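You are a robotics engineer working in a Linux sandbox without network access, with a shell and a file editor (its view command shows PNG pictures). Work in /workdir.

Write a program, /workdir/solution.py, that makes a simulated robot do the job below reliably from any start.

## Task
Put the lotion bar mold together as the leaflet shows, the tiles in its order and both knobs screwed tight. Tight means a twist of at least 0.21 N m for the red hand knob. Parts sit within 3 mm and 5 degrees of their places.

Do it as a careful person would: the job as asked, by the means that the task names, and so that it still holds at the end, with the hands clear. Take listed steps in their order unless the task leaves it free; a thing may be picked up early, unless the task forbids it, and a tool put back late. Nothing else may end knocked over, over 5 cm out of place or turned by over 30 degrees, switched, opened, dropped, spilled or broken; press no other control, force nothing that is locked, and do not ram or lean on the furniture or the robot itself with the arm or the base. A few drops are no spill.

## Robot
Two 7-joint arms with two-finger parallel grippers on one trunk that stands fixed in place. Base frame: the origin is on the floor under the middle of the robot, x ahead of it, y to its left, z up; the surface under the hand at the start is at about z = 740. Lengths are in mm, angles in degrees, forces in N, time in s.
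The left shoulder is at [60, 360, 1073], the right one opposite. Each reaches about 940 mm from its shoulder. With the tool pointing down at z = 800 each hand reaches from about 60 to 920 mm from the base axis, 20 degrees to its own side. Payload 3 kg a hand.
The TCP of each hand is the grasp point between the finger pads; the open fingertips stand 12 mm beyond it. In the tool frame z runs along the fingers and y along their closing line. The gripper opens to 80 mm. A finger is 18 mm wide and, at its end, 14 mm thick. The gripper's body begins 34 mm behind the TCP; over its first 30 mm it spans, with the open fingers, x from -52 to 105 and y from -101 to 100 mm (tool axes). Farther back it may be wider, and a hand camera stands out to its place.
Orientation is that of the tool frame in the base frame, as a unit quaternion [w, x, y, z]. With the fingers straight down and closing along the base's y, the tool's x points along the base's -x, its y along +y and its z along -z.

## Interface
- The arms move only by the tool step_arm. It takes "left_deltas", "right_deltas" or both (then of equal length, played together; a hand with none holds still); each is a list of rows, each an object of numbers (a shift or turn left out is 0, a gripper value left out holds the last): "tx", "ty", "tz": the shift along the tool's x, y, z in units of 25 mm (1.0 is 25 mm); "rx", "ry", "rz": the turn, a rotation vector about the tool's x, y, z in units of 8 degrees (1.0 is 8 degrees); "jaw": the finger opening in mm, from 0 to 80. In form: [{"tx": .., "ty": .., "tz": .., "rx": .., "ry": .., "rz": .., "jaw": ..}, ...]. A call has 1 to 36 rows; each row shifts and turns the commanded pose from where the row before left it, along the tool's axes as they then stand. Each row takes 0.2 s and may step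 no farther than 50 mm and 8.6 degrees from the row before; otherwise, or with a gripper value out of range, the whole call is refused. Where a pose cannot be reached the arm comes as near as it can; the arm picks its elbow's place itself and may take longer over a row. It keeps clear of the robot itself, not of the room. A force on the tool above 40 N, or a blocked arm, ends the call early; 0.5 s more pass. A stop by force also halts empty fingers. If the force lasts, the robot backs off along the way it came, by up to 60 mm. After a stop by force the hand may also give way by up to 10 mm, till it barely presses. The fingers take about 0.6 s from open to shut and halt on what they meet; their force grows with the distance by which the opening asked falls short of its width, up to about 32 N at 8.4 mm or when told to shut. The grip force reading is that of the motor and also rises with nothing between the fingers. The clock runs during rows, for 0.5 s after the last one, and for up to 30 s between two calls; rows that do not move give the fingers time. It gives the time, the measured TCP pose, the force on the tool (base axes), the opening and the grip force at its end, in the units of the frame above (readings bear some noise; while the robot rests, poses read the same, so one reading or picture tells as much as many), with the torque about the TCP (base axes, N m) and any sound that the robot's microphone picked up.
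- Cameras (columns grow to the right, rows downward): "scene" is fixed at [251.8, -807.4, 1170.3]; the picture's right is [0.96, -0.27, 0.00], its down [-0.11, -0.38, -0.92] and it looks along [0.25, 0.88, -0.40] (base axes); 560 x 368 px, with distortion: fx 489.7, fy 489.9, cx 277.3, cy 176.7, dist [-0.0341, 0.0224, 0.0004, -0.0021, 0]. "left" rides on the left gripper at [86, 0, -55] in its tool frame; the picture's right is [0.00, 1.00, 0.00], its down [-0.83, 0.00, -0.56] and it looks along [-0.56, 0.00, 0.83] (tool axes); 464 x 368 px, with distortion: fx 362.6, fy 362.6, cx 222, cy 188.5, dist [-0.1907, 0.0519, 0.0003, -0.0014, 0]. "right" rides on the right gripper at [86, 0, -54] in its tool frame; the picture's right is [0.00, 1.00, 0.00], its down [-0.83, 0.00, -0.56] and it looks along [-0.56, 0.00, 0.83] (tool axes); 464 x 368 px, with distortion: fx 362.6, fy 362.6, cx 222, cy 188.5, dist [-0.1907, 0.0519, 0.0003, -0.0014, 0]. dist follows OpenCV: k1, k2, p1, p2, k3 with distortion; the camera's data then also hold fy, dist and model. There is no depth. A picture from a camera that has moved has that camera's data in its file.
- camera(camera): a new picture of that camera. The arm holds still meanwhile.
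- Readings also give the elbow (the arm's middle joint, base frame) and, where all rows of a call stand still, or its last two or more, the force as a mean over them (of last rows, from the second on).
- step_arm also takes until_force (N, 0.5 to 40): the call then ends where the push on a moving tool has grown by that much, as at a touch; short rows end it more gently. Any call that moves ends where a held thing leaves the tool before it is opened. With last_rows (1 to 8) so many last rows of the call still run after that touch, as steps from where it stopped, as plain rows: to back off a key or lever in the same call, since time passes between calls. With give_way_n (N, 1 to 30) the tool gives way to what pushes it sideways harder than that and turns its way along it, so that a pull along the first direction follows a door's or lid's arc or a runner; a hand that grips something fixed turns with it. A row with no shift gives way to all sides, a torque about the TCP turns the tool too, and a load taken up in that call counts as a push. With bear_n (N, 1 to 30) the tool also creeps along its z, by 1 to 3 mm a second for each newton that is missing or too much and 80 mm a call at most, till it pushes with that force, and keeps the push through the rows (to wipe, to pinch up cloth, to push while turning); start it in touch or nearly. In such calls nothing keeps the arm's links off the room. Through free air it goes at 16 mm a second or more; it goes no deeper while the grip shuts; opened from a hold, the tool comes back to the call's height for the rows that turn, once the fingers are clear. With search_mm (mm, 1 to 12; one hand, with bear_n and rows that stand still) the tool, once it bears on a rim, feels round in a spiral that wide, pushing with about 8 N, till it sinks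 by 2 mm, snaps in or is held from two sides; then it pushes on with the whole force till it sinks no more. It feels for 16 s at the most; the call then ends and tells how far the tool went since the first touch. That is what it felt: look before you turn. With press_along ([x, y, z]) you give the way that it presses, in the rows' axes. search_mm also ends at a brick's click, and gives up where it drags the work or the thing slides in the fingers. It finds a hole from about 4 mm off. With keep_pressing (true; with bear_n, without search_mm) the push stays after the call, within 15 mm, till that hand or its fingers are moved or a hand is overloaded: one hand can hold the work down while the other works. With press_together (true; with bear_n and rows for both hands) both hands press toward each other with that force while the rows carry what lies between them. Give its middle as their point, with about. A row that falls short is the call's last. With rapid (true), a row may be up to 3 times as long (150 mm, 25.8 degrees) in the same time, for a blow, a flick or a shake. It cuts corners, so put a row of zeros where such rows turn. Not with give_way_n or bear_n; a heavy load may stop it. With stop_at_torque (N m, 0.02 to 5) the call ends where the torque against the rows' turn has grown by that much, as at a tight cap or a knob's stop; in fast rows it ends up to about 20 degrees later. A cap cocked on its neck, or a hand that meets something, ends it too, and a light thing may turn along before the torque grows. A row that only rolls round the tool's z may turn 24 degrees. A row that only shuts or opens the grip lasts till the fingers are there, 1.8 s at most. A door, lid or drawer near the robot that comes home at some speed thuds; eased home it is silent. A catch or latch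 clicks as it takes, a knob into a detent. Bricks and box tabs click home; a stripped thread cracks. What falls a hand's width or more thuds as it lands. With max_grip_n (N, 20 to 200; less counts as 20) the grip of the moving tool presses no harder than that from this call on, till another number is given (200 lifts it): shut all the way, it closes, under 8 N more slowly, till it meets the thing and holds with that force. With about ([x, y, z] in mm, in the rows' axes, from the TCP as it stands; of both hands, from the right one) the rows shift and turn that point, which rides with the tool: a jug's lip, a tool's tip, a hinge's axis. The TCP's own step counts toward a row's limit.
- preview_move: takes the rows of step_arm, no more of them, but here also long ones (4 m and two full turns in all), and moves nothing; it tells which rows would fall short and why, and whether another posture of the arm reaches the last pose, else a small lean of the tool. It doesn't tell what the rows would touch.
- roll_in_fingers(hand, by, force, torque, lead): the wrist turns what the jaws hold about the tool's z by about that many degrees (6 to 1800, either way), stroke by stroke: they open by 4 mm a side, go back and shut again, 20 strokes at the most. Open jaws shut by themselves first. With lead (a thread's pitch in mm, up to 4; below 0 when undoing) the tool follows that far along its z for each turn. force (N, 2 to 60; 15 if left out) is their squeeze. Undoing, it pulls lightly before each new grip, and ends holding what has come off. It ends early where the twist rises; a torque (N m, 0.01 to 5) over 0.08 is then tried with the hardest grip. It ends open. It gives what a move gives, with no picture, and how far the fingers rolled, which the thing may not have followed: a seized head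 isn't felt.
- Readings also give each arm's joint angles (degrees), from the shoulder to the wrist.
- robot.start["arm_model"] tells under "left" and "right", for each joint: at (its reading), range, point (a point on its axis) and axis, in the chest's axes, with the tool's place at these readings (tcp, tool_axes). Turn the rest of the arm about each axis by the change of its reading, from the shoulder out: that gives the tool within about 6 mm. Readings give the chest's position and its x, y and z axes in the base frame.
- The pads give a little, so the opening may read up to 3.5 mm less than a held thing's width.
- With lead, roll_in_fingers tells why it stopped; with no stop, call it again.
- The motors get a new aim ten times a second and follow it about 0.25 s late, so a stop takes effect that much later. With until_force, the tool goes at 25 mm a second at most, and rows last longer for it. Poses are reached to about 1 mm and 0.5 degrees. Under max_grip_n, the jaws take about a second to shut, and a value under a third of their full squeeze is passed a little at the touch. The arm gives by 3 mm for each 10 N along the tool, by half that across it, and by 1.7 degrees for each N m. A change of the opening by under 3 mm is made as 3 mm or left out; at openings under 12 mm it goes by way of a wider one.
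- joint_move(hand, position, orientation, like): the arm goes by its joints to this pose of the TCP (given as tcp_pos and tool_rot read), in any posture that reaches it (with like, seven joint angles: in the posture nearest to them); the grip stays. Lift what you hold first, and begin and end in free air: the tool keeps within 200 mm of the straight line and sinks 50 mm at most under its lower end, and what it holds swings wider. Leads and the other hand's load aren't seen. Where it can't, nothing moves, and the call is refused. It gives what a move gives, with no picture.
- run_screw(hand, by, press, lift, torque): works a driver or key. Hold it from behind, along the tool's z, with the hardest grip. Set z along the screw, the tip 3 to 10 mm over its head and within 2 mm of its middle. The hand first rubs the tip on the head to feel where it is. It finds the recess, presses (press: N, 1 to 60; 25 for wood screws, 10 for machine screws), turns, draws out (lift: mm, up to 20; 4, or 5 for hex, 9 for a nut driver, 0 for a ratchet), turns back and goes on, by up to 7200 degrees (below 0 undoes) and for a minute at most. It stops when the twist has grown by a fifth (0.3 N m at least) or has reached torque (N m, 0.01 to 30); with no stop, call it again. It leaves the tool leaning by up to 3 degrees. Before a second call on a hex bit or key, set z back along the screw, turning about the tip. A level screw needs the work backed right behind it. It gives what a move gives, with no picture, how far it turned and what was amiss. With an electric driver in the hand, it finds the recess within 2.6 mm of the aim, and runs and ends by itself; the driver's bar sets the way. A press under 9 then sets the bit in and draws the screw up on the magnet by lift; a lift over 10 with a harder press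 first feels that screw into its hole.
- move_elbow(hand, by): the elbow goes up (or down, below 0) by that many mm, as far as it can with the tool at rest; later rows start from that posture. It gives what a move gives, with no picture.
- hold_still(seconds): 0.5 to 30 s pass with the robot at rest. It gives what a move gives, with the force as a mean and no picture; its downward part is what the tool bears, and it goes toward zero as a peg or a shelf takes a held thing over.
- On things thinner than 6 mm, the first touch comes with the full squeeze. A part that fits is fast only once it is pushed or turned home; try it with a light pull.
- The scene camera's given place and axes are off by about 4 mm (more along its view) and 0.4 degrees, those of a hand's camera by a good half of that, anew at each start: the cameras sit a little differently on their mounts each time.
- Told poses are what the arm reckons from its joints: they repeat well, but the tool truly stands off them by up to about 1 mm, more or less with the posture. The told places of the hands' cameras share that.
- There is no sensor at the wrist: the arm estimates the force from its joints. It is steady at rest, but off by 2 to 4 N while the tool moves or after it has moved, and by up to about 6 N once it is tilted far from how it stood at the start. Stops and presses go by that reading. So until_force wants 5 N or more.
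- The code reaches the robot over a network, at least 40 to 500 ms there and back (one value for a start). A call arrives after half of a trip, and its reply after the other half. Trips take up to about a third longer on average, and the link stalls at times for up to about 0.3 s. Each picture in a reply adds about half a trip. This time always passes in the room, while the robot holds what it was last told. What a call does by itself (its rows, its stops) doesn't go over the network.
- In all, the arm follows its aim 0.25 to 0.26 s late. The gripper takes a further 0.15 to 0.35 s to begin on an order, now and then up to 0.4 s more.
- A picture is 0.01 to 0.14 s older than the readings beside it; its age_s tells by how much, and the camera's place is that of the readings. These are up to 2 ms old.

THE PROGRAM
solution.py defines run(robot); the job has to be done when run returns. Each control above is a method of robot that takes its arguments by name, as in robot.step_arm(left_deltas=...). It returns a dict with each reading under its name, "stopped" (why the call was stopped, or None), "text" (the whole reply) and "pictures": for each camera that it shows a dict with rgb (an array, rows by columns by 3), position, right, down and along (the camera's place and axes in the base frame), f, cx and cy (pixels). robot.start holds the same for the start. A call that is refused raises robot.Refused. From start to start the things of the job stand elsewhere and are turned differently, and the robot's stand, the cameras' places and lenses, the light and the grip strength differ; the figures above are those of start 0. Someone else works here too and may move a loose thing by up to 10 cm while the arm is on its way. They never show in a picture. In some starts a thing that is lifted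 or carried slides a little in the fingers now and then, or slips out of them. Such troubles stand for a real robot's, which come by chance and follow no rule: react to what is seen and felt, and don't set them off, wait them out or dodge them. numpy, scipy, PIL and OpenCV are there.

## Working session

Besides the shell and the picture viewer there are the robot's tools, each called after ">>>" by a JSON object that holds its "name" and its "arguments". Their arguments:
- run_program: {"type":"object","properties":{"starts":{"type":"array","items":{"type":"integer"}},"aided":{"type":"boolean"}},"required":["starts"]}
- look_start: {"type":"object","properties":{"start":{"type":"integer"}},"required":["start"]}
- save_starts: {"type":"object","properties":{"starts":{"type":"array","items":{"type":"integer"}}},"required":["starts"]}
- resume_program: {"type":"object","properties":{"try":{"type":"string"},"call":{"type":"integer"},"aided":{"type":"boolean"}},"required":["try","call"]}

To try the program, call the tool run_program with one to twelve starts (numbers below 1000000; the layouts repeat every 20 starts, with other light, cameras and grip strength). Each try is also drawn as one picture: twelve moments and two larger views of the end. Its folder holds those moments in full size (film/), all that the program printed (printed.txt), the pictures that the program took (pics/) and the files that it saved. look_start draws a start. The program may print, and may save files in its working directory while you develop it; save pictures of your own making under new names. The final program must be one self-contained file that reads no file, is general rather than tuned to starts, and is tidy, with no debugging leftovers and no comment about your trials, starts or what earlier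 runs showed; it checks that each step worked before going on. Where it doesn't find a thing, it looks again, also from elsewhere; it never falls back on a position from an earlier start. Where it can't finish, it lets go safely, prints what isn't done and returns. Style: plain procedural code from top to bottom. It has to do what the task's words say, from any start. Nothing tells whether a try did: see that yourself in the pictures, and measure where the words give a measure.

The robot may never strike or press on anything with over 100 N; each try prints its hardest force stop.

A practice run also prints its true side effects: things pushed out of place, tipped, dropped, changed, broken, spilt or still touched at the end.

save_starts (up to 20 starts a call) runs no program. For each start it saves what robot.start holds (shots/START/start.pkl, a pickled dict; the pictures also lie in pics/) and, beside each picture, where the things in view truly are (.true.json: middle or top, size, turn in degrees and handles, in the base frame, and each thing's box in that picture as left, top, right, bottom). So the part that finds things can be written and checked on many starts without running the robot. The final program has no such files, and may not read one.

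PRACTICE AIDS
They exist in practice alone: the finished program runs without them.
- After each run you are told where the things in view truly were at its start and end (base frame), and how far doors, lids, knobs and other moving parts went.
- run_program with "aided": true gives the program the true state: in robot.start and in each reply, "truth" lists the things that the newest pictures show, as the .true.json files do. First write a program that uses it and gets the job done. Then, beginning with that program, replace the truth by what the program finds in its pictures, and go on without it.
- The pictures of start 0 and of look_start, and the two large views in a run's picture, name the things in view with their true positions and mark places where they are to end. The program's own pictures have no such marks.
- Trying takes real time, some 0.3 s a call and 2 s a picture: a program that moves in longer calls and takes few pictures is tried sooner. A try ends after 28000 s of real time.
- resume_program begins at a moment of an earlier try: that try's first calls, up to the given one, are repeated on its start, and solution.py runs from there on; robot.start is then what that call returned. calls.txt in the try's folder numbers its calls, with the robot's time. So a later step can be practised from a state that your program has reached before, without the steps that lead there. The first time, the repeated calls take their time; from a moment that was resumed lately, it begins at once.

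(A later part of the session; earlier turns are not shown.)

```bash
cd /workdir && cat src/c_fit* src/d_find*
```

```text
# ---------------------------------------------------------------- pictures and edge fitting

MOUNT = shift(85.7, 0, -54.6) @ turn(y=-34.26) @ turn(z=90)
SLACK = 0.8


def make_view(picture, opening, mount, gain=1.0):
    """A hand camera's picture with the poses of the tool and the camera."""
    told = np.eye(4)
    told[:3, :3] = Rotation.from_matrix(np.c_[picture["right"], picture["down"], picture["along"]]).as_matrix()
    told[:3, 3] = picture["position"]
    tool = told @ inverse(MOUNT)
    rgb = np.asarray(picture["rgb"], np.float32)
    smooth = cv2.GaussianBlur(rgb, (0, 0), 0.7)
    hsv = cv2.cvtColor(smooth * np.float32(gain) / 255, cv2.COLOR_RGB2HSV)
    return {"picture": picture, "rgb": rgb, "smooth": smooth, "hsv": hsv, "tool": tool, "camera": tool @ mount,
            "opening": opening, "focal": np.array([picture["f"], picture["fy"]]),
            "centre": np.array([picture["cx"], picture["cy"]]), "dist": np.array(picture["dist"], float)}


def project(view, points):
    """Pixels of points; those that are out of sight come to lie far outside the picture."""
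    local = apply(inverse(view["camera"]), points)
    depth = np.maximum(local[..., 2], 1e-3)
    x, y = np.clip(local[..., 0] / depth, -1.5, 1.5), np.clip(local[..., 1] / depth, -1.5, 1.5)
    k1, k2, p1, p2, k3 = view["dist"]
    r2 = x * x + y * y
    radial = 1 + r2 * (k1 + r2 * (k2 + r2 * k3))
    bent = np.stack([x * radial + 2 * p1 * x * y + p2 * (r2 + 2 * x * x),
                     y * radial + p1 * (r2 + 2 * y * y) + 2 * p2 * x * y], -1)
    bent[local[..., 2] < 5] = 9
    return bent * view["focal"] + view["centre"]


def on_level(view, pixels, z):
    """Where the sight lines of pixels meet the level z."""
    matrix = np.array([[view["focal"][0], 0, view["centre"][0]], [0, view["focal"][1], view["centre"][1]], [0, 0, 1]])
    plain = cv2.undistortPoints(np.asarray(pixels, float).reshape(-1, 1, 2), matrix, view["dist"]).reshape(-1, 2)
    rays = np.c_[plain, np.ones(len(plain))] @ view["camera"][:3, :3].T
    eye = view["camera"][:3, 3]
    return eye + rays * ((z - eye[2]) / rays[:, 2:])


def in_picture(view, pixels, margin):
    height, width = view["rgb"].shape[:2]
    return ((pixels >= margin) & (pixels <= [width - 1 - margin, height - 1 - margin])).all(-1)


def sample(image, pixels):
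    """The image's values at an array of rows by columns of pixels."""
    pixels = pixels.astype(np.float32)
    return cv2.remap(image, pixels[..., 0], pixels[..., 1], cv2.INTER_LINEAR, borderMode=cv2.BORDER_REPLICATE)


def hidden(view, points, form, pose, grow):
    """Which points the shape at this pose hides from the camera."""
    back = inverse(pose)
    start = apply(back, points)
    way = apply(back, view["camera"][:3, 3]) - start
    way[np.abs(way) < 1e-9] = 1e-9
    covered = np.zeros(len(start), bool)
    for box in form["boxes"]:
        a, b = (box[:, 0] - grow - start) / way, (box[:, 1] + grow - start) / way
        enter, leave = np.minimum(a, b).max(1), np.maximum(a, b).min(1)
        covered |= (enter < leave) & (leave > 0) & (enter < 1)
    return covered


def in_sight(view, points, others, margin=3):
    """Which points lie in the picture, clear of the fingers and of the other (shape, pose) pairs."""
    clear = in_picture(view, project(view, points), margin)
    for form, pose in [(finger_shape(view["opening"]), view["tool"]), *others]:
        clear[clear] = ~hidden(view, points[clear], form, pose, 0.9)
    return clear


def edge_probes(view, form, pose, others, reach):
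    """Edge points in sight, how the pixel across the edge changes with them, and the contrast across."""
    points = apply(pose, form["points"])
    keep = in_sight(view, points, others, 4)
    keep[keep] = ~hidden(view, points[keep], form, pose, -0.05)
    sight = apply(inverse(pose), view["camera"][:3, 3]) - form["points"]
    keep &= ((form["facing"] * sight).sum(1) >= 0) & ((form["also"] * sight).sum(1) >= 0)
    points, along = points[keep], form["along"][keep] @ pose[:3, :3].T
    pixels = project(view, points)
    slope = np.stack([(project(view, points + 0.1 * axis) - pixels) / 0.1 for axis in np.eye(3)], -1)
    tangent = np.einsum("nij,nj->ni", slope, along)
    size = np.linalg.norm(tangent, axis=1)
    tangent /= np.maximum(size, 1e-9)[:, None]
    normal = tangent[:, ::-1] * [1, -1]
    offsets = np.arange(-reach - 0.5, reach + 0.6, 0.5)
    probes = {"points": points, "pixels": pixels, "slope": np.einsum("ni,nij->nj", normal, slope), "offsets": offsets[1:-1],
              "contrast": np.zeros((len(points), len(offsets) - 2))}
    if len(points):
        across = pixels[:, None] + offsets[:, None] * normal[:, None]
        colours = sum(sample(view["smooth"], across + t * tangent[:, None]) for t in (-1.2, 0, 1.2)) / 3
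        change = colours[:, 2:] - colours[:, :-2]
        grey = change.mean(-1)
        tint = np.linalg.norm(change - grey[..., None], axis=-1)
        probes["contrast"] = np.hypot(grey, 1.5 * tint) / (colours[:, 1:-1].mean(-1) + 40)
        probes["contrast"] *= (size > 0.25 * np.linalg.norm(slope[:, 0], axis=1))[:, None]
    return probes


def nearest_edges(probes, spread):
    """For each probe the offset in pixels of the edge that it sees best, and a weight."""
    contrast, offsets = probes["contrast"], probes["offsets"]
    middle = contrast[:, 1:-1]
    peak = (middle >= contrast[:, :-2]) & (middle > contrast[:, 2:]) & (middle > 0.015)
    score = peak * np.sqrt(middle) * np.exp(-0.5 * (offsets[1:-1] / spread) ** 2)
    best, rows = score.argmax(1), np.arange(len(contrast))
    before, at, after = contrast[rows, best], contrast[rows, best + 1], contrast[rows, best + 2]
    fine = np.clip(0.5 * (before - after) / np.minimum(before - 2 * at + after, -1e-9), -1, 1)
    return offsets[best + 1] + 0.5 * fine, peak[rows, best] * at ** 2 / (at ** 2 + 0.04 ** 2)


def pose_slopes(probes, frame):
    """Pixels across each edge for a mm of shift along, and a degree of turn about, the frame's axes."""
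    turning = np.radians(np.cross(probes["points"] - frame[:3, 3], probes["slope"]))
    return np.c_[probes["slope"] @ frame[:3, :3], turning @ frame[:3, :3]]


def best_step(views, form, pose, frame, others, search):
    """The step, of those up to search along the frame's axes, that lays most edges on edges."""
    slopes = np.abs(np.vstack([pose_slopes(edge_probes(view, form, pose, others, 1), frame) for view in views]))
    if len(slopes) < 10:
        return np.zeros(6)
    sway = np.percentile(slopes, 95, axis=0) * search
    counts = np.ceil(sway / 1.5)
    while np.prod(2 * counts + 1) > 12000:
        counts[counts.argmax()] -= 1
    steps = np.array(list(itertools.product(*[np.linspace(-s, s, 2 * int(n) + 1) * (n > 0)
                                               for s, n in zip(search, counts)])))
    coarseness = max(1.0, (sway / np.maximum(counts, 1)).max())
    reach = int(min(60, (slopes @ search).max())) + 2
    score = np.zeros(len(steps))
    for view in views:
        probes = edge_probes(view, form, pose, others, reach)
        value = ndimage.gaussian_filter1d(probes["contrast"] / (probes["contrast"] + 0.08), coarseness, axis=1)
        for row, slope in zip(value, pose_slopes(probes, frame)):
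            score += np.interp(steps @ slope, probes["offsets"], row)
    return steps[score.argmax()]


def stepped(pose, step):
    return pose @ shift(*step[:3]) @ turn(*step[3:])


def fit(views, form, guess, others, search, freedom, pivot=np.eye(4), slack=0.01):
    """The pose near guess at which the shape's edges lie on the pictures' edges, and the share that do.

    search and freedom are three shifts and three turns along the axes of pivot, a pose on the
    shape: how far to look, and how far the pose is likely to be from the guess. slack is how far
    each camera is likely to be from its told place; the pose is the one that the last view shows.
    """
    frame, back, drifts = guess @ pivot, inverse(pivot), np.zeros((len(views), 3))
    stiffness = 1 / np.r_[freedom, [slack] * drifts.size] ** 2
    if search is not None:
        frame = stepped(frame, best_step(views, form, guess, frame, others, np.array(search, float)))
    for spread in (3.0, 2.2, 1.6, 1.2, 1.0, 1.0):
        local = inverse(guess @ pivot) @ frame
        matrix, pull = np.diag(stiffness), -stiffness * np.r_[local[:3, 3], rotation_vector(local), drifts.ravel()]
        hits = []
        for view, drift, own in zip(views, drifts, np.eye(len(views))):
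            probes = edge_probes(view, form, shift(*drift) @ frame @ back, others, int(2 * spread) + 1)
            offset, weight = nearest_edges(probes, spread)
            hits += list((np.abs(offset) < 1.0) & (weight > 0.3))
            weight = 0.1 * weight / (1 + (2 * offset / spread) ** 2) ** 2
            slopes = np.c_[pose_slopes(probes, shift(*drift) @ frame), np.kron(own, probes["slope"])]
            matrix = matrix + slopes.T @ (slopes * weight[:, None])
            pull = pull + slopes.T @ (weight * offset)
        if len(hits) < 12:
            return guess, 0.0
        step = np.linalg.solve(matrix, pull)
        frame, drifts = stepped(frame, step[:6]), drifts + step[6:].reshape(-1, 3)
    return shift(*drifts[-1]) @ frame @ back, float(np.mean(hits))


def camera_mount(views):
    """Where the camera truly sits on the hand, from pictures of its own open fingers; MOUNT if they don't show."""
    alone = [dict(view, tool=shift(z=-1000), camera=MOUNT) for view in views]
    seen, share = fit(alone, finger_marks(views[0]["opening"]), np.eye(4), (), search=(8, 8, 8, 0, 0, 0),
                      freedom=(9, 9, 9, 0.33, 0.33, 0.33))
    return inverse(seen) @ MOUNT if share > 0.5 else MOUNT


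# ---------------------------------------------------------------- finding things by their colours

TABLE = 740.0
BOARD_TOP = TABLE + 10
CELL = 2.0
FIELD = np.stack(np.meshgrid(np.arange(260, 940, CELL), np.arange(-540, 720, CELL), indexing="ij"), -1)

# hue, its tolerance, least and most saturation
COLOURS = {"yellow": (51, 14, 0.45, 1), "orange": (20, 8, 0.53, 1), "pink": (330, 19, 0.17, 0.55),
           "purple": (266, 24, 0.22, 1), "green": (131, 28, 0.22, 1), "red": (1, 11, 0.3, 1),
           "teal": (184, 16, 0.25, 1), "blue": (212, 11, 0.22, 0.7), "wood": (31, 10, 0.18, 0.6),
           "pale": (0, 180, 0, 0.21), "dark": (0, 180, 0, 0.25)}
TILE_COLOURS = ("yellow", "orange", "pink", "purple", "green")
ROW_LEVEL, ROW_PITCH = TABLE + 42, 25.0
# how high over the board a part's origin lies in stock, its outline from above, and the level at which that shows
RESTS = {"frame": (8, (296, 78), 16), "wall": (0, (236, 8), 44), "end": (0, (92, 8), 38), "divider": (0, (92, 4), 38),
         "tile": (-5, (54, 34), 7), "knob": (-5, (26, 26), 10)}
# the ways in which the small parts may lie
LIES = {"tile": [turn(x=a) @ turn(z=b) for a, b in ((0, 0), (18, 0), (-18, 0), (18, 90), (-18, 90), (90, 0), (90, 90))],
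        "knob": [turn(x=a) @ turn(z=b) for a in (0, 52, 90, 180) for b in (0, 30)]}


def white_balance(views):
    """Gains that turn the pictures' nearly grey pixels grey and even out their brightness."""
    pixels = np.vstack([view["smooth"][::4, ::4].reshape(-1, 3) for view in views])
    brightness = np.median(pixels.max(1)) / 150
    pixels = pixels[(pixels.min(1) > 60) & (pixels.max(1) < 245)]
    gain = np.ones(3)
    for limit in (0.2, 0.12, 0.08):
        balanced = pixels * gain
        grey = pixels[np.ptp(balanced, axis=1) < limit * balanced.max(1)]
        if len(grey) > 100:
            gain = np.median(grey.mean(1, keepdims=True) / grey, axis=0)
    return gain / brightness


def colour_map(view, colour):
    """How well each pixel goes with a colour, from 0 to 1."""
    hue, saturation, value = np.moveaxis(view["hsv"], -1, 0)
    middle, tolerance, least, most = COLOURS[colour]
    inside = (np.abs(wrapped(hue - middle)) <= tolerance) & (saturation >= least) & (saturation <= most)
    return np.float32(inside * {"pale": value, "dark": np.clip(2.8 - 5 * value, 0, 1)}.get(colour, 1))


def overhead(views, colour, z, others):
    """A map of the field at the level z: how well each cell goes with a colour."""
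    points = np.dstack([FIELD, np.full(FIELD.shape[:2], z)])
    total, weight = np.zeros((2, *FIELD.shape[:2]), np.float32)
    for view in views:
        eye = view["camera"][:3, 3]
        below = eye + (points[::3, ::3] - eye) * (eye[2] - TABLE) / (eye[2] - z)
        seen = in_sight(view, below.reshape(-1, 3), others).reshape(below.shape[:2])
        seen = ndimage.binary_erosion(seen).repeat(3, 0).repeat(3, 1)[:len(points), :points.shape[1]]
        nearness = seen * (300 / np.linalg.norm(points - eye, axis=-1)) ** 4
        total += nearness * sample(colour_map(view, colour), project(view, points))
        weight += nearness
    return total / np.maximum(weight, 1e-6)


def rectangles(picture, size, window, count):
    """The best places (score, x, y, yaw) of a rectangle, less its window, that stands out in a map."""
    inner, hole = (tuple(int(side / CELL) // 2 * 2 + 1 for side in sides) for sides in (size, window))
    outer = (inner[0] + 6, inner[1] + 6)
    rows, columns = np.nonzero(picture > 0.1)
    if not len(rows):
        return []
    middle = np.array([rows.min() + rows.max(), columns.min() + columns.max()]) / 2
    half = int(np.hypot(np.ptp(rows), np.ptp(columns)) / 2) + 8
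    reach, places = np.array(outer) * 2 // 3, []
    for yaw in np.arange(0, 180, np.clip(400 / size[0], 2, 10)):
        axes = turn(z=yaw)[:2, :2]
        warp = np.c_[axes, middle - axes @ [half, half]]
        turned = cv2.warpAffine(picture, warp[::-1], (2 * half, 2 * half), flags=cv2.INTER_LINEAR | cv2.WARP_INVERSE_MAP)
        whole, face, gap = (cv2.boxFilter(turned, -1, sides, normalize=False) for sides in (outer, inner, hole))
        area = float(np.prod(inner) - np.prod(hole))
        score = (face - gap) / area - (whole - face + gap) / float(np.prod(outer) - area)
        for _ in range(count):
            _, best, _, peak = cv2.minMaxLoc(score)
            places.append((best, *(FIELD[0, 0] + CELL * (warp @ (*peak, 1))), yaw))
            cv2.rectangle(score, peak - reach, peak + reach, 0, -1)
    kept = []
    for place in sorted(places, reverse=True):
        offsets = [turn(z=-other[3])[:2, :2] @ np.subtract(place[1:3], other[1:3]) for other in kept]
        if place[0] > 0.08 and all((np.abs(offset) > np.add(size, 16) / 2).any() for offset in offsets):
            kept.append(place)
    return kept[:count]


def colour_share(views, kind, colour, pose, others):
    """The share of a part's body that shows its colour, where it is in sight."""
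    points = apply(pose, SHAPES[kind]["inner"][::1 + len(SHAPES[kind]["inner"]) // 400])
    shown = [sample(colour_map(view, colour), project(view, points)[None])[0][in_sight(view, points, others)] > 0
             for view in views]
    shown = np.concatenate(shown)
    return shown.mean() if len(shown) > 10 else 0.0


def find_board(views):
    blue = ndimage.binary_opening(overhead(views, "blue", BOARD_TOP, ()) > 0.5, iterations=2)
    labels, count = ndimage.label(ndimage.binary_dilation(blue, iterations=8))
    if count == 0:
        return None
    largest = labels == 1 + np.bincount(labels.ravel())[1:].argmax()
    (x, y), (first, second), yaw = cv2.minAreaRect(np.float32(FIELD[blue & largest]))
    return flat_pose(x, y, BOARD_TOP, yaw + 90 * (second > first))


def read_leaflet(views):
    """The leaflet's pose, and the tiles' colours from left to right in its picture from above."""
    for view in views:
        spots = []
        for colour in TILE_COLOURS:
            _, _, stats, centres = cv2.connectedComponentsWithStats(np.uint8(colour_map(view, colour)))
            large = 1 + np.argsort(-stats[1:, cv2.CC_STAT_AREA])[:5]
            spots.append([(*on_level(view, centres[i], ROW_LEVEL)[0], colour) for i in large
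                          if stats[i, cv2.CC_STAT_AREA] > 60 and in_picture(view, centres[i], 22)])
        for row in itertools.product(*spots):
            row = sorted(row, key=lambda spot: -spot[1])
            places = np.array([spot[:3] for spot in row])
            step = (places[4] - places[0]) / 4
            if abs(length(step) - ROW_PITCH) < 3 and np.abs(np.diff(places, axis=0) - step).max() < 4:
                pose = flat_pose(*places.mean(0), np.degrees(np.arctan2(step[1], step[0])))
                return pose @ turn(x=60) @ shift(-102, -49, 0), [spot[3] for spot in row]
    return None, None


def find_parts(views, kind, colour, count, others):
    """The poses of up to count parts of a kind that lie as in stock, the likeliest first."""
    (height, size, level), found = RESTS[kind], []
    picture = overhead(views, colour, BOARD_TOP + level, others)
    for score, x, y, yaw in rectangles(picture, size, (200, 54) if kind == "frame" else (0, 0), count + 3):
        pose, share = fit(views, SHAPES[kind], flat_pose(x, y, BOARD_TOP + height, yaw), others,
                          search=(6, 6, 12, 0, 0, 0), freedom=(5, 5, 5, 1, 1, 3))
        likely = score > 0.55 or (score > 0.35 and share > 0.55) if kind in LIES else share > 0.48
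        if likely and colour_share(views, kind, colour, pose, others) > 0.6:
            found.append((score * share, pose))
    return [pose for _, pose in sorted(found, key=lambda pair: -pair[0])[:count]]


def find_fallen(views, kind, colour, count, others):
    """The poses of up to count plates that lie or lean, the likeliest first."""
    (size, _, height), found = PLATES[kind], []
    for _, x, y, yaw in rectangles(overhead(views, colour, BOARD_TOP + 10, others), (size, height), (0, 0), count + 4):
        for flip, roll in itertools.product((0, 180), (60, 90, 120)):
            guess = flat_pose(x, y, BOARD_TOP + 8 + abs(roll - 90) / 5, yaw + flip) @ turn(x=roll) @ shift(z=-height / 2)
            pose, share = fit(views, SHAPES[kind], guess, others, (6, 12, 6, 0, 0, 900 / size), (5, 5, 5, 10, 10, 10),
                              shift(z=height / 2), SLACK)
            if share > 0.58 and colour_share(views, kind, colour, pose, others) > 0.7:
                found.append((share, pose))
    kept = []
    for _, pose in sorted(found, key=lambda pair: -pair[0]):
        if all(length(apply(pose, (0, 0, height / 2)) - apply(other, (0, 0, height / 2))) > 20 for other in kept):
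            kept.append(pose)
    return kept[:count]
```

```bash
cd /workdir && cat src/e_arm* src/f_room* src/g_grip*
```

```text
# ---------------------------------------------------------------- moving an arm
# An arm's poses are kept as its camera reckons them; "aim" is the pose last commanded.

DOWN = turn(y=180)
SIDE = {"left": 1, "right": -1}
OPEN = 80.0


def tool_pose(x, y, z, yaw=0.0, tilt=0.0):
    """Fingers down. At yaw 0 the camera is on the robot's side; tilt raises it."""
    return flat_pose(x, y, z, yaw) @ turn(y=tilt) @ DOWN


def take_reading(arm, reply):
    hand = arm["hand"]
    w, x, y, z = reply[hand + "_tool_rot"]
    arm["pose"] = shift(*(reply[hand + "_tcp_pos"] + arm["offset"]))
    arm["pose"][:3, :3] = Rotation.from_quat([x, y, z, w]).as_matrix()
    arm["opening"], arm["force"] = reply[hand + "_width"], np.array(reply[hand + "_ft_force"])
    arm["joints"], arm["stopped"] = reply[hand + "_joint angles"], reply["stopped"]


def new_arm(robot, hand):
    told = make_view(robot.start["pictures"][hand], OPEN, MOUNT)["tool"][:3, 3]
    arm = {"robot": robot, "hand": hand, "offset": told - robot.start[hand + "_tcp_pos"], "mount": MOUNT,
           "gain": 1.0, "load": None, "held": None}
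    take_reading(arm, robot.start)
    arm["aim"] = arm["pose"]
    return arm


def between(start, goal, pace):
    """Poses from start to goal, at most pace mm and 8 degrees apart."""
    step = difference(goal, start)
    count = max(1, int(np.ceil(max(length(step[:3]) / pace, length(step[3:]) / 8))))
    return [nudged(start, step * (i + 1) / count) for i in range(count)]


def rows_through(poses):
    rows = []
    for here, there in zip(poses, poses[1:]):
        local = inverse(here) @ there
        values = np.r_[local[:3, 3] / 25, rotation_vector(local) / 8]
        rows.append(dict(zip(("tx", "ty", "tz", "rx", "ry", "rz"), values.tolist())))
    return rows


def move(arm, *path, jaw=None, pace=40.0, rest=1, **options):
    """Sets the fingers, moves through the poses, then rests for some rows. Tells whether the tool got there."""
    poses = [arm["aim"]] * (1 if jaw is None else 2)
    for goal in path:
        if not np.allclose(goal, poses[-1]):
            poses += between(poses[-1], goal, pace)
    rows = rows_through(poses) + [{} for _ in range(max(rest, len(poses) == 1))]
    if jaw is not None:
        rows[0] = {"jaw": float(jaw)}
    for first in range(0, len(rows), 36):
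        take_reading(arm, arm["robot"].step_arm(**{arm["hand"] + "_deltas": rows[first:first + 36]}, **options))
        miss = difference(arm["pose"], poses[min(first + 36, len(poses) - 1)])
        if arm["stopped"] or length(miss[:3]) > 6 or length(miss[3:]) > 3:
            arm["aim"] = arm["pose"]
            return False
    arm["aim"] = nudged(poses[-1], 0.5 * miss)
    return True


def look(arm):
    picture = arm["robot"].camera(camera=arm["hand"])["pictures"][arm["hand"]]
    return make_view(picture, arm["opening"], arm["mount"], arm["gain"])


# ---------------------------------------------------------------- reach and room for the hand

FLOOR, HOVER, HIGH = TABLE + 72, TABLE + 110, TABLE + 220
UPPER_ARM, FOREARM, REACH = 327.0, 393.0, 700.0


def skin(box, spacing):
    """Points on the faces of a box."""
    axes = [np.linspace(low, high, 2 + int((high - low) // spacing)) for low, high in np.reshape(box, (3, 2))]
    points = np.stack(np.meshgrid(*axes), -1).reshape(-1, 3)
    return points[((points == points.min(0)) | (points == points.max(0))).any(1)]


FINGER = np.vstack([skin((-9, 9, 0, 14.5, -6, FINGERTIP), 3)]
                   + [skin((-10, 10, 6, 16 + 0.66 * (-6 - z), z, z + 1), 4) for z in (-10, -14, -18, -22, -28)])
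PALM = np.vstack([skin((-22, 22, -101, 101, -70, -34), 7), skin((-53, -22, -40, 40, -70, -44), 7),
                  skin((22, 112, -25, 25, -70, -50), 7), skin((-60, 112, -101, 101, -130, -70), 20),
                  skin((-60, 60, -60, 60, -260, -130), 20)])


def hand_points(opening):
    finger = FINGER + (0, opening / 2, 0)
    return np.vstack([finger, finger * (1, -1, 1), PALM])


def room(points, others, ground=TABLE):
    """The least distance, up to 30 mm, from points to the ground and the other (shape, pose) pairs."""
    least = min(30.0, points[:, 2].min() - ground)
    for form, pose in others:
        local, boxes = apply(inverse(pose), points), form["boxes"]
        near = local[((local > boxes[:, :, 0].min(0) - 30) & (local < boxes[:, :, 1].max(0) + 30)).all(1), None]
        if len(near):
            out = np.maximum(boxes[:, :, 0] - near, near - boxes[:, :, 1])
            least = min(least, (np.linalg.norm(np.maximum(out, 0), axis=2) + np.minimum(out.max(2), 0)).min())
    return least


def bearing(hand, tool):
    """The direction from the shoulder in which the wrist is at the middle of its range."""
    return np.degrees(np.arctan2(tool[1, 3] - 360 * SIDE[hand], tool[0, 3] - 60)) - 45 * SIDE[hand]


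def wrist_turn(hand, tool, about=0.0):
    """How far the wrist is turned from the middle of its range."""
    return about + wrapped(np.degrees(np.arctan2(-tool[0, 1], tool[1, 1])) - bearing(hand, tool) - about)


def cross(a, b):
    return np.array([a[1] * b[2] - a[2] * b[1], a[2] * b[0] - a[0] * b[2], a[0] * b[1] - a[1] * b[0]])


def posture(hand, tool):
    """How far the arm stretches to hold the tool at a pose with its elbow up, and about which joint angles it has."""
    side, fingers = SIDE[hand], tool[:3, 2]
    flange = tool[:3, 3] - 207 * fingers - (60, 360 * side, 1073)
    forearm = flange * (1, 1, 0) - (0, 0, 300)
    for _ in range(3):
        hinge = cross(forearm, fingers)
        hinge /= max(length(hinge), 1e-9)
        wrist = flange - 88 * cross(hinge, -fingers)
        stretch, azimuth = length(wrist), np.arctan2(wrist[1], wrist[0])
        rise = np.arcsin(wrist[2] / stretch)
        upper, lower = (np.arccos(np.clip((stretch ** 2 + a * a - b * b) / (2 * stretch * a), -1, 1))
                        for a, b in ((UPPER_ARM, FOREARM), (FOREARM, UPPER_ARM)))
        drop = lower - rise + 0.21
        forearm = np.array([np.cos(drop) * np.cos(azimuth), np.cos(drop) * np.sin(azimuth), -np.sin(drop)])
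    level = np.array([-np.sin(azimuth), np.cos(azimuth), 0])
    joints = [-side * azimuth, 1.315 - rise - upper, 0, upper + lower + 0.467,
              -side * np.arctan2(cross(level, hinge) @ forearm, level @ hinge), np.arccos(np.clip(forearm @ fingers, -1, 1)),
              side * np.arctan2(cross(tool[:3, 1], hinge) @ fingers, tool[:3, 1] @ hinge)]
    joints = np.degrees(joints)
    joints[6] = wrapped(joints[6] + 45) - 45
    return stretch, joints


def effort(hand, tool):
    """A cost for holding the tool at a pose: infinite out of reach, where the strain passes 1."""
    stretch, joints = posture(hand, tool)
    strain = max(0.0, (stretch - REACH) / 60 + 1, (joints[0] - 40) / 17, (joints[3] - 155) / 15,
                 (abs(joints[4]) - 20) / 50, (abs(joints[6] + 45) - 90) / 60)
    return np.inf if strain > 1 else 3 * strain ** 2 + abs(joints[6] + 45) / 90


def obstacles(things, *but):
    return [(SHAPES[thing["kind"]], thing["pose"]) for thing in things if not any(thing is one for one in but)]


def raised(pose, z):
    return shift(z=max(0.0, z - pose[2, 3])) @ pose


def route(job, arm, goal):
    """The lowest way to goal that keeps hand and load clear and the wrist within its range."""
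    points = hand_points(arm["opening"])[::4]
    if arm["load"]:
        points = np.vstack([points, apply(arm["held"], SHAPES[arm["load"]["kind"]]["points"][::4])])
    others = obstacles(job["things"], arm["load"])
    lowest = FLOOR - min((points @ pose[2, :3]).min() for pose in (arm["aim"], goal))
    best = (-np.inf,)
    for back, rise in itertools.product((0, 60, 120, 180), (0, 25, 50, 100)):
        first, last = raised(arm["aim"], lowest + rise), raised(goal, lowest + rise)
        yaws = [bearing(arm["hand"], pose) + wrist_turn(arm["hand"], pose, about)
                for pose, about in ((first, SIDE[arm["hand"]] * (arm["joints"][6] + 45)), (last, 0))]
        middle = nudged(first, np.r_[last[:3, 3] - first[:3, 3], 0, 0, yaws[1] - yaws[0]] / 2)
        way = [first, *([shift(-back) @ pose for pose in (first, middle, last)] if back else [middle]), last]
        space = min(room(apply(pose, points), others) for a, b in zip(way, way[1:]) for pose in between(a, b, 20))
        best = max(best, (space, way), key=lambda pair: pair[0])
        if space > 16:
            break
    return best[1] + [goal]


def swing(arm, goal):
    """Rises, and goes by the joints to high over goal, which also brings the elbow back over the arm's line."""
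    hand, goal = arm["hand"], raised(goal, HIGH)
    if arm["aim"][2, 3] < HIGH - 10:
        move(arm, raised(arm["aim"], HIGH), rest=0)
    x, y, z, w = Rotation.from_matrix(goal[:3, :3]).as_quat().tolist()
    try:
        take_reading(arm, arm["robot"].joint_move(hand=hand, position=(goal[:3, 3] - arm["offset"]).tolist(),
                                                  orientation=[w, x, y, z], like=posture(hand, goal)[1].tolist()))
    except arm["robot"].Refused:
        return
    arm["aim"] = arm["pose"]


def go(job, arm, goal):
    if arm["load"] is None and (max(arm["pose"][2, 3], goal[2, 3]) > HIGH + 40 or abs(arm["joints"][2]) > 30):
        swing(arm, goal)
    return move(arm, *route(job, arm, goal))


def park(job, arm):
    rest = tool_pose(400, 380 * SIDE[arm["hand"]], 1060)
    if length(difference(arm["pose"], rest)[:3]) > 20:
        go(job, arm, rest)


def travel(job, arm, goal, jaw=None):
    """Takes the other arm out of the way unless it holds something, and this one to goal; there it sets the fingers."""
    for other in job["arms"]:
        if other is not arm and other["load"] is None:
            park(job, other)
    return go(job, arm, goal) and (jaw is None or abs(arm["opening"] - jaw) < 3 or move(arm, jaw=jaw))


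# ---------------------------------------------------------------- choosing a grip
# A grip is the tool's pose in the part's frame.

# the middle of a pair of faces with y across them, their distance, and half their sides
PINCHES = {"tile": [(shift(z=6) @ turn(z=90), 54, (17, 6)), (shift(z=6), 34, (27, 6))],
           "wall": [(shift(z=22), 8, (118, 22))], "end": [(shift(z=19), 8, (46, 19))],
           "divider": [(shift(z=19), 4, (46, 19))], "frame": [(shift(0, y, 4), 12, (100, 4)) for y in (-33, 33)],
           "knob": [(shift(z=12) @ turn(z=a), 32, (8, 5)) for a in range(0, 180, 30)]}
# along the tool's x, the best first: the camera has to see a tile's far edge and the end of the frame's window
OFFSETS = {"tile": (-2, 2, -6, 6, -10, 12, -16), "wall": (0,), "end": (0, -16, 16), "divider": (0, -8, 8), "frame": (36,),
           "knob": (0, -4, 4)}
PAD = np.array([(x, 0, z) for x in np.linspace(-8, 8, 5) for z in np.arange(-7.75, FINGERTIP, 0.5)])
TIP = np.array([(x, 0, FINGERTIP) for x in (-9, 9)])
PICK_GAP, RELEASE_GAP = 11.0, 6.0
HAND_OVER = (480, 0, TABLE + 260)


def bottom(kind, pose):
    return apply(pose, SHAPES[kind]["points"])[:, 2].min()


def grips(part):
    """Grips that the part offers as it lies, each with its cost, the cheapest first."""
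    kind, found = part["kind"], []
    ground = bottom(kind, part["pose"])
    for (pinch, width, half), flip, angle in itertools.product(PINCHES[kind], (0, 180), np.arange(0, 360, 7.5)):
        square = turn(z=flip) @ turn(y=angle) @ DOWN
        tool = part["pose"] @ pinch @ square
        tilt = 180 - lean(tool)
        if abs(tool[2, 1]) > 0.5 or tilt > 58:
            continue
        for offset, back in itertools.product(OFFSETS[kind], np.arange(-3.75, half[1] + 16, 1.5)):
            local = square @ shift(offset, 0, -back)
            grip = pinch @ local
            touching = (np.abs(apply(local, PAD)[:, ::2]) < half).all(1)
            cover = touching.mean() * 360 / (4 * min(half[0], 9) * min(half[1], 10))
            if cover > 0.3 and apply(part["pose"] @ grip, TIP)[:, 2].min() > ground + 1:
                cost = 9 * (1 - cover) + abs(offset - OFFSETS[kind][0]) / 8 + tilt / 10 - back / 20
                found.append({"cost": cost, "grip": grip, "width": width})
    return sorted(found, key=lambda one: one["cost"])


def crowding(tool, opening, others):
    """A cost for the hand's nearness to other things: infinite where it would touch."""
    space = room(apply(shift(z=2) @ tool, hand_points(min(opening, OPEN))), others)
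    return np.inf if space < 0.8 else max(0.0, 4 - space) ** 2 / 2


def seat_plan(job, part, seat, limit):
    """The cheapest way, under limit, to take the part to its seat in one grip."""
    others, best = obstacles(job["things"], part), {"cost": limit}
    seats = [seat @ turn(z=a) for a in range(0, 360, 30 if part["kind"] == "knob" else 180)]
    for one in grips(part):
        if one["cost"] >= best["cost"]:
            break
        if lean(one["grip"]) < (160 if part["kind"] == "knob" else 145):
            continue
        start, near = part["pose"] @ one["grip"], None
        for arm, turned in itertools.product(job["arms"], seats):
            end = job["base"]["pose"] @ turned @ one["grip"]
            cost = one["cost"] + effort(arm["hand"], start) + effort(arm["hand"], end) + part["trouble"][arm["hand"]]
            if cost < best["cost"] and near is None:
                near = crowding(start, one["width"] + PICK_GAP, others)
            if cost < best["cost"] and cost + near < best["cost"]:
                cost += near + crowding(end, one["width"] + RELEASE_GAP, others)
                if cost < best["cost"]:
                    best = dict(one, cost=cost, arm=arm, part=part, seat=turned)
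    return best if "arm" in best else None


def hand_over_plan(job, part, seat):
    """The cheapest way to pinch a fallen plate by its edges near one end, for the other hand to take by its faces.

    Each hand can hold a plate upright by only one of its ends; taken by the other end, it is first set down elsewhere.
    """
    (_, thickness, height), others, plans = PLATES[part["kind"]], obstacles(job["things"], part), []
    for about, (giver, taker) in itertools.product((turn(), turn(z=180)), itertools.permutations(job["arms"])):
        face = np.sign((part["pose"] @ about)[2, 1])
        grip = about @ shift(40, face * (FINGERTIP - thickness / 2 - 0.3), height / 2) @ turn(x=90 * face)
        start = part["pose"] @ grip
        cost = effort(giver["hand"], start) + crowding(start, height + PICK_GAP, others) + part["trouble"][giver["hand"]]
        plan = {"cost": cost + 15, "arm": giver, "part": part, "grip": grip, "width": height, "seat": None, "tilt": 0.0}
        plans.append(plan)
        take = about @ shift(-8, 0, height - 6) @ turn(y=-30) @ turn(x=180)
        for turned in (seat, seat @ turn(z=180)) if face != SIDE[giver["hand"]] else ():
            end = job["base"]["pose"] @ turned @ take
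            plans.append(dict(plan, shown=flat_pose(*HAND_OVER, 180) @ about @ grip,
                              cost=cost + effort(taker["hand"], end) + crowding(end, thickness + RELEASE_GAP, others),
                              then={"arm": taker, "part": part, "grip": take, "width": thickness, "seat": turned}))
    best = min(plans, key=lambda plan: plan["cost"])
    return best if best["cost"] < np.inf else None


def laid_down(kind, grip, tilt, level):
    """The tool's pose over the origin, at yaw 0, when the part that it holds touches the level."""
    tool = tool_pose(0, 0, 0, 0, tilt)
    return shift(z=level - bottom(kind, tool @ inverse(grip))) @ tool


def regrip_plan(job, part):
    """The cheapest way to set the part down on a free spot, upright or at least a quarter turn nearer to it."""
    kind, others, best = part["kind"], obstacles(job["things"], part), {"cost": np.inf}
    wanted = 90 if lean(part["pose"]) > 135 else 0
    for one in grips(part):
        if one["cost"] >= best["cost"]:
            break
        start, points = part["pose"] @ one["grip"], hand_points(one["width"])
        cost, arm = min(((effort(arm["hand"], start) + part["trouble"][arm["hand"]], arm) for arm in job["arms"]),
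                        key=lambda pair: pair[0])
        ends = []
        for tilt in np.arange(-40, 61, 2.5):
            tool = laid_down(kind, one["grip"], tilt, 0)
            if (points @ tool[2, :3]).min() + tool[2, 3] > 2:
                ends.append(((lean(tool @ inverse(one["grip"])) - wanted) ** 2 / (10 if wanted else 20), tilt))
        short, tilt = min(ends, default=(np.inf, 0))
        cost += one["cost"] + short
        if cost < best["cost"]:
            cost += crowding(start, one["width"] + PICK_GAP, others)
        if cost < best["cost"]:
            best = dict(one, cost=cost, arm=arm, part=part, seat=None, tilt=tilt)
    return best if "arm" in best else None


def free_spot(job, arm, tilt):
    """The tool's pose at which the load rests on the board with room around both; a plate, within both hands' reach."""
    part, grip = arm["load"], inverse(arm["held"])
    hands = SIDE if part["kind"] in PLATES else [arm["hand"]]
    others = obstacles(job["things"], part, job["board"])
    tool = laid_down(part["kind"], grip, tilt, BOARD_TOP)
    x, y = (tool @ arm["held"])[:2, 3]
    halo, spots = skin((-40, 40, -40, 40, BOARD_TOP + 3, BOARD_TOP + 3), 8), []
    for u, v in itertools.product(range(-280, 281, 20), range(-110, 111, 20)):
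        place = shift(*apply(job["board"]["pose"], (u, v, 0))[:2])
        cost = (30 - room(apply(place, halo), others, 0)) / 3 + length(place[:2, 3] - part["pose"][:2, 3]) / 150
        for yaw in range(0, 360, 30):
            goal = place @ turn(z=yaw) @ shift(-x, -y) @ tool
            spots.append((cost + sum(effort(hand, goal) for hand in hands), goal))
    points = np.vstack([hand_points(OPEN), apply(arm["held"], SHAPES[part["kind"]]["inner"])])
    spots = [goal for cost, goal in sorted(spots, key=lambda spot: spot[0]) if cost < np.inf]
    return next((goal for goal in spots if room(apply(goal, points), others) > 9), spots[0])


def vacant_stand(job, part):
    """The nearest stand for a part of this kind that no other part is in or on, or None."""
    def distance(one, other):
        return length(difference(one["pose"], other["pose"])[:2])
    rest = [thing for thing in job["things"] if thing["colour"] and thing is not part]
    stands = [thing for thing in job["things"] if thing["kind"] == part["kind"] + " stand"
              and all(distance(thing, other) > 40 for other in rest)]
    return min(stands, key=lambda stand: distance(stand, part), default=None)
```

```bash
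cd /workdir && cat src/h_measure*
```

```text
# ---------------------------------------------------------------- surveying and measuring

STOCK = {("frame", "dark"): 1, ("wall", "pale"): 2, ("end", "teal"): 2, ("divider", "pale"): 4, ("knob", "red"): 2,
         **{("tile", colour): 1 for colour in TILE_COLOURS}}
LOOKOUTS = {"left": ((430, 290, 1110, 28), (530, 420, 1110, 28), (530, 160, 1110, 28), (560, 130, 1060, 5), (560, 380, 1060, 5)),
            "right": ((430, -110, 1110, 28), (530, -240, 1110, 28), (530, 20, 1110, 28), (560, 50, 1060, 5), (560, -200, 1060, 5))}
# how far over its seat a part begins to engage
ENTRY = {"tile": 5, "wall": 6, "end": 38, "divider": 38, "frame": 21, "knob": 13}


def new_thing(kind, pose, colour=None):
    return {"kind": kind, "pose": pose, "colour": colour, "seat": None, "inspected": kind not in LIES and lean(pose) < 4,
            "trouble": {"left": 0.0, "right": 0.5}}


def seated(job):
    return [thing for thing in job["things"] if thing["seat"] is not None]


def loose(job, kind, colour):
    return [thing for thing in job["things"] if (thing["kind"], thing["colour"]) == (kind, colour) and thing["seat"] is None]


def missing(job, kind, colour):
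    """How many parts of a kind are nowhere to be seen."""
    return STOCK[kind, colour] - sum((thing["kind"], thing["colour"]) == (kind, colour) for thing in job["things"])


def mold_shape(job, but=None):
    return joined([(SHAPES[thing["kind"]], thing["seat"]) for thing in seated(job) if thing is not but])


def move_mold(job, pose):
    for thing in seated(job):
        thing["pose"] = pose @ thing["seat"]


def overview(job):
    """Pictures of the whole table from both hands; each round takes them from other places."""
    views, angle = [], 2.4 * job["rounds"]
    aside = shift(50 * np.sin(angle), 50 * np.cos(angle) - 50, 0)
    for arm in job["arms"]:
        own = []
        for x, y, z, tilt in LOOKOUTS[arm["hand"]]:
            travel(job, arm, aside @ tool_pose(x, y, z, 25 * np.sin(angle), tilt), jaw=OPEN)
            own.append(look(arm))
        if arm["mount"] is MOUNT:
            arm["mount"], arm["gain"] = camera_mount(own), white_balance(own)
        views += [make_view(view["picture"], view["opening"], arm["mount"], arm["gain"]) for view in own]
    job["rounds"] += 1
    return views


def stripe_in_front(views, pose):
    """The base's pose, turned so that its red stripe lies at its -y."""
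    def redness(turned):
        points = apply(turned, [(x, -46, BASE_TOP) for x in range(-90, 91, 5)])
        return sum((sample(colour_map(view, "red"), project(view, points)[None])[0] * in_sight(view, points, ())).sum()
                   for view in views)
    return max((pose, pose @ turn(z=180)), key=redness)


def find_scene(job, views):
    """Finds the leaflet and the board. Tells whether both were found."""
    leaflet, order = read_leaflet(views)
    board = find_board(views)
    if leaflet is not None and board is not None:
        job["order"], job["board"] = order, new_thing("board", board)
        job["things"] = [new_thing("leaflet", leaflet), job["board"]]
    return job["board"] is not None


def find_mold(job, views):
    """Finds the base with what sits on it, wherever it stands. Tells whether it did."""
    others = obstacles([thing for thing in job["things"] if thing["kind"] == "leaflet"])
    wood = overhead(views, "wood", BOARD_TOP + BASE_TOP, others)
    form, found = mold_shape(job) if job["base"] else SHAPES["base"], []
    for score, x, y, yaw in rectangles(wood, (300, 100), (200, 54) if len(seated(job)) > 3 else (0, 0), 4):
        guess = stripe_in_front(views, flat_pose(x, y, BOARD_TOP, yaw))
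        pose, share = fit(views, form, guess, others, search=(6, 6, 6, 0, 0, 0), freedom=(5, 5, 5, 0.3, 0.3, 3))
        if share > 0.4:
            found.append((score * share, stripe_in_front(views, flat_pose(*pose[:2, 3], BOARD_TOP, heading(pose)))))
    if found and job["base"] is None:
        job["base"] = dict(new_thing("base", np.eye(4)), seat=np.eye(4))
        job["things"].append(job["base"])
    if found:
        move_mold(job, max(found, key=lambda pair: pair[0])[1])
    return bool(found)


def find_loose(job, views):
    """Forgets the loose parts and finds them anew."""
    job["things"] = [thing for thing in job["things"] if thing["colour"] is None or thing["seat"] is not None]
    for kind, colour in STOCK:
        count = missing(job, kind, colour)
        others = obstacles([thing for thing in job["things"] if thing["kind"] in ("leaflet", "base", "wall")
                            or thing["seat"] is not None])
        poses = find_parts(views, kind, colour, count, others) if count else []
        if kind in PLATES:
            poses = [flat_pose(*pose[:2, 3], job["base"]["pose"][2, 3], heading(pose))
                     if abs(pose[2, 3] - BOARD_TOP) < 6 else pose for pose in poses]
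        if kind + " stand" in SHAPES:
            stands = [thing["pose"] for thing in job["things"] if thing["kind"] == kind + " stand"]
            job["things"] += [new_thing(kind + " stand", pose) for pose in poses if len(stands) < count
                              and all(length(difference(pose, stand)[:2]) > 25 for stand in stands)]
        if kind in PLATES and len(poses) < count:
            poses += find_fallen(views, kind, colour, count - len(poses), others + [(SHAPES[kind], pose) for pose in poses])
        job["things"] += [new_thing(kind, pose, colour) for pose in poses]


def viewpoints(job, arm, target, distance):
    """Two tool poses from which the camera sees the target from different sides."""
    others, points, poses = obstacles(job["things"]), hand_points(OPEN)[::3], []
    for yaw, tilt in itertools.product(range(0, 360, 15), (0, 15)):
        tool = tool_pose(0, 0, 0, yaw, tilt)
        camera = tool @ MOUNT
        tool[:3, 3] = target - distance * camera[:3, 2] - camera[:3, 3]
        eye = {"camera": tool @ MOUNT}
        blocked = any(hidden(eye, target[None] + (0, 0, 12), form, pose, 0)[0] and length(pose[:3, 3] - target) > 25
                      for form, pose in others)
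        if room(apply(tool, points), others) > 20:
            poses.append((effort(arm["hand"], tool) + tilt / 15 + 3 * blocked, yaw, tool))
    pairs = [(a[0] + b[0], a[2], b[2]) for a, b in itertools.combinations(poses, 2) if abs(wrapped(a[1] - b[1])) >= 75]
    return min(pairs, key=lambda pair: pair[0], default=(np.inf,))


def look_around(job, target, distance):
    """Pictures of the target from two sides, by the empty hand that gets there best."""
    ways = [(viewpoints(job, arm, target, distance), arm) for arm in job["arms"] if arm["load"] is None]
    (cost, *poses), arm = min(ways, key=lambda pair: pair[0][0] + (pair[1]["pose"][2, 3] > HIGH + 40))
    views = []
    for pose in sorted(poses, key=lambda pose: length(difference(pose, arm["pose"])[3:])) if cost < np.inf else ():
        travel(job, arm, pose, jaw=OPEN)
        views.append(look(arm))
    return views


def measure_mold(job):
    """Measures the base and what sits on it from close by. Tells whether it was there."""
    base = job["base"]
    views = look_around(job, apply(base["pose"], (0, 0, BASE_TOP)), 260)
    if not views:
        return False
    pose, share = fit(views, mold_shape(job), base["pose"], obstacles(job["things"], *seated(job)),
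                      search=(8, 8, 4, 0, 0, 3), freedom=(5, 5, 5, 0.3, 0.3, 3))
    if share > 0.45:
        move_mold(job, pose)
    return share > 0.45


def survey(job):
    """Looks over the whole table, and finds the mold and the loose parts anew. Tells whether the mold was found."""
    views = overview(job)
    if job["board"] is None and not find_scene(job, views):
        return False
    there = bool(job["base"] and measure_mold(job) or find_mold(job, views) and measure_mold(job))
    if job["base"]:
        find_loose(job, views)
    return there


def blob(view, colour, point, reach):
    """The patch of a colour that lies nearest to a point, or None if there is none within reach."""
    mask = cv2.morphologyEx(np.uint8(colour_map(view, colour) > 0), cv2.MORPH_CLOSE, np.ones((3, 3)))
    _, labels, stats, centres = cv2.connectedComponentsWithStats(cv2.morphologyEx(mask, cv2.MORPH_OPEN, np.ones((3, 3))))
    scale = view["focal"][0] / length(point - view["camera"][:3, 3])
    distances = np.linalg.norm(centres - project(view, point[None]), axis=1) / scale
    distances[(stats[:, cv2.CC_STAT_AREA] < 150 * scale ** 2) | (np.arange(len(stats)) == 0)] = np.inf
    return labels == distances.argmin() if distances.min() < reach else None


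def overlap(views, masks, kind, pose):
    """How well the part's outline at this pose covers the patches: the shared area over the joint area."""
    shares = []
    for view, mask in zip(views, masks):
        corners = cv2.convexHull(np.int32(16 * project(view, apply(pose, SHAPES[kind]["points"]))))
        drawn = cv2.fillConvexPoly(np.zeros(mask.shape, np.uint8), corners, 1, shift=4) > 0
        shares.append(np.count_nonzero(drawn & mask) / np.count_nonzero(drawn | mask))
    return np.mean(shares)


def hole_shows(views, pose):
    """Above 0 where a knob's dark hole shows as it should at this pose, below 0 where it is missing."""
    votes = []
    for view in views:
        sight = apply(inverse(pose), view["camera"][:3, 3])
        hole, ring = (sample(view["smooth"][..., 0], project(view, apply(pose, circle(0, 0, 0, radius, 16)[0][:, :3]))[None]).mean()
                      for radius in (2.2, 6.7))
        votes.append(np.clip(5 * (0.85 - hole / ring), -1, 1) * (sight[2] < -0.4 * length(sight)))
    return np.mean(votes)


def lying_pose(views, kind, colour, near, others):
    """The pose of a tile or knob near a point, whichever way up it lies, or None."""
    masks = [blob(view, colour, near, 45) for view in views]
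    if any(mask is None for mask in masks):
        return None
    matrix, pull = 0.001 * np.eye(3), 0.001 * near
    for view, mask in zip(views, masks):
        eye = view["camera"][:3, 3]
        ray = on_level(view, np.argwhere(mask).mean(0)[::-1], TABLE)[0] - eye
        across = np.eye(3) - np.outer(ray, ray) / (ray @ ray)
        matrix, pull = matrix + across, pull + across @ eye
    middle = np.linalg.solve(matrix, pull)
    results = []
    for rest in LIES[kind]:
        guesses = [shift(*middle) @ turn(z=yaw) @ rest @ inverse(shift(*MIDDLE[kind])) for yaw in range(0, 360, 10)]
        guess = max(guesses, key=lambda pose: overlap(views, masks, kind, pose))
        pose, share = fit(views, SHAPES[kind], guess, others, (2, 2, 2, 0, 0, 6), (4, 4, 4, 10, 10, 10), slack=SLACK)
        hole = hole_shows(views, pose) if kind == "knob" else 0
        results.append((share + 2 * overlap(views, masks, kind, pose) + 0.3 * hole, pose))
    score, pose = max(results, key=lambda result: result[0])
    if lean(pose) < (4 if kind == "tile" else 9):
        pose = flat_pose(*pose[:3, 3], heading(pose))
    return pose if score > 1.9 else None


def fallen_pose(views, kind, colour, guess, others):
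    """The pose, near guess, of a larger part that lies anyhow, or None."""
    pose, share = fit(views, SHAPES[kind], guess, others, (3, 5, 3, 0, 0, 0), (4, 4, 4, 10, 10, 10), shift(*MIDDLE[kind]), SLACK)
    return pose if share > 0.5 and colour_share(views, kind, colour, pose, others) > 0.6 else None


def inspect(job, part):
    """Looks closely at how a part lies. Tells whether it was there."""
    kind, others = part["kind"], obstacles(job["things"], part)
    near = apply(part["pose"], MIDDLE[kind])
    views = look_around(job, near, 260 if kind in ("wall", "frame") else 200)
    if not views:
        return False
    if kind in LIES:
        pose = lying_pose(views, kind, part["colour"], near, others)
    else:
        pose = fallen_pose(views, kind, part["colour"], part["pose"], others)
    if pose is not None:
        part["pose"], part["inspected"] = pose, True
    return pose is not None


def remeasure(job, views, part, reach):
    """Corrects a resting part's pose, as far as it is free to lie otherwise. Tells whether it was there."""
    others, tilt = obstacles(job["things"], part), 2 if lean(part["pose"]) > 2 else 0.15
    rise = 3.5 if tilt > 1 or part["kind"] in LIES else 0.8
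    level = turn(*rotation_vector(inverse(part["pose"]))) @ turn(z=heading(part["pose"]))
    pose, share = fit(views, SHAPES[part["kind"]], part["pose"], others, search=(reach, reach, rise, 0, 0, reach / 2),
                      freedom=(reach, reach, rise, tilt, tilt, reach), pivot=level, slack=SLACK)
    there = (share > (0.3 if part["kind"] == "knob" else 0.5)
             and colour_share(views, part["kind"], part["colour"], pose, others) > 0.6)
    if there:
        part["pose"] = pose
    return there


def measure_load(arm, views):
    """Corrects the held part's pose in the hand: as gripped, slid, or slid and turned. Tells whether it is there."""
    part, pads, results = arm["load"], inverse(arm["held"]) @ shift(z=5), []
    in_hand = [dict(view, tool=np.eye(4), camera=arm["mount"]) for view in views]
    down = -views[-1]["tool"][2, :3] * (1, 0, 1)
    for handicap, slid, search, (x, z, pitch) in ((0, 0, None, (0.6, 0.6, 0.4)), (0.1, 0, (0, 0, 8, 0, 0, 0), (0.6, 6, 0.4)),
                                                  (0.15, 14, (0, 0, 7, 0, 0, 0), (1, 6, 1)),
                                                  (0.18, 4, (2, 0, 12, 0, 12, 0), (1.5, 6, 8))):
        pose, share = fit(in_hand, SHAPES[part["kind"]], shift(*slid * down) @ arm["held"], (), search,
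                          (x, 0.25, z, 0.15, pitch, 0.15), pads)
        results.append((share * colour_share(in_hand, part["kind"], part["colour"], pose, ()) - handicap, pose))
    score, pose = max(results, key=lambda result: result[0])
    if score > 0.2:
        part["pose"], arm["held"] = views[-1]["tool"] @ pose, pose
    return score > 0.2


def mold_in_view(job, views, but=None, slack=0.01):
    """The base's pose as these pictures show it, or None. Its edges repeat, so a near fit goes before a far one."""
    form, others = mold_shape(job, but), obstacles(job["things"], *(thing for thing in seated(job) if thing is not but))
    pose, score = None, 0.0
    for enough, handicap, search in ((1, 0, None), (1, 0, (1, 1, 3, 0, 0, 0.4)), (0.75, 0.06, (5, 5, 2, 0, 0, 1)),
                                     (0.48, 0.06, (12, 12, 0, 0, 0, 5))):
        if score < enough:
            found, share = fit(views, form, job["base"]["pose"], others, search, (4, 4, 1, 0.2, 0.2, 2), slack=slack)
            pose, score = max((pose, score), (found, share - handicap), key=lambda result: result[1])
    if score < 0.36:
        return None
    step = difference(pose, job["base"]["pose"])
    move_mold(job, nudged(job["base"]["pose"], step * (1, 1, 0.3, 0, 0, 1)))
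    return pose


def misfit(job, views, part, seat):
    """The pose of a part that is in or over its seat, in the seat's frame, or None."""
    part["pose"] = job["base"]["pose"] @ seat
    mold = mold_in_view(job, views, part) if views else None
    if mold is None:
        return None
    knob, half, results = part["kind"] == "knob", ENTRY[part["kind"]] / 2, []
    starts = ((3 * knob, None, 0.05), (half, (3, 3, half + 2, 0, 0 if knob else 4, 0), 0))
    for (height, search, favour), yaw in itertools.product(starts, (-20, 0, 20) if knob else (0,)):
        pose, share = fit(views, SHAPES[part["kind"]], mold @ seat @ flat_pose(0, 0, height, yaw),
                          obstacles(job["things"], part), search, freedom=(2, 2, 3, 2, 2, 8 if knob else 2))
        results.append((share + favour, pose))
    share, part["pose"] = max(results, key=lambda result: result[0])
    return inverse(mold @ seat) @ part["pose"] if share > 0.45 else None
```

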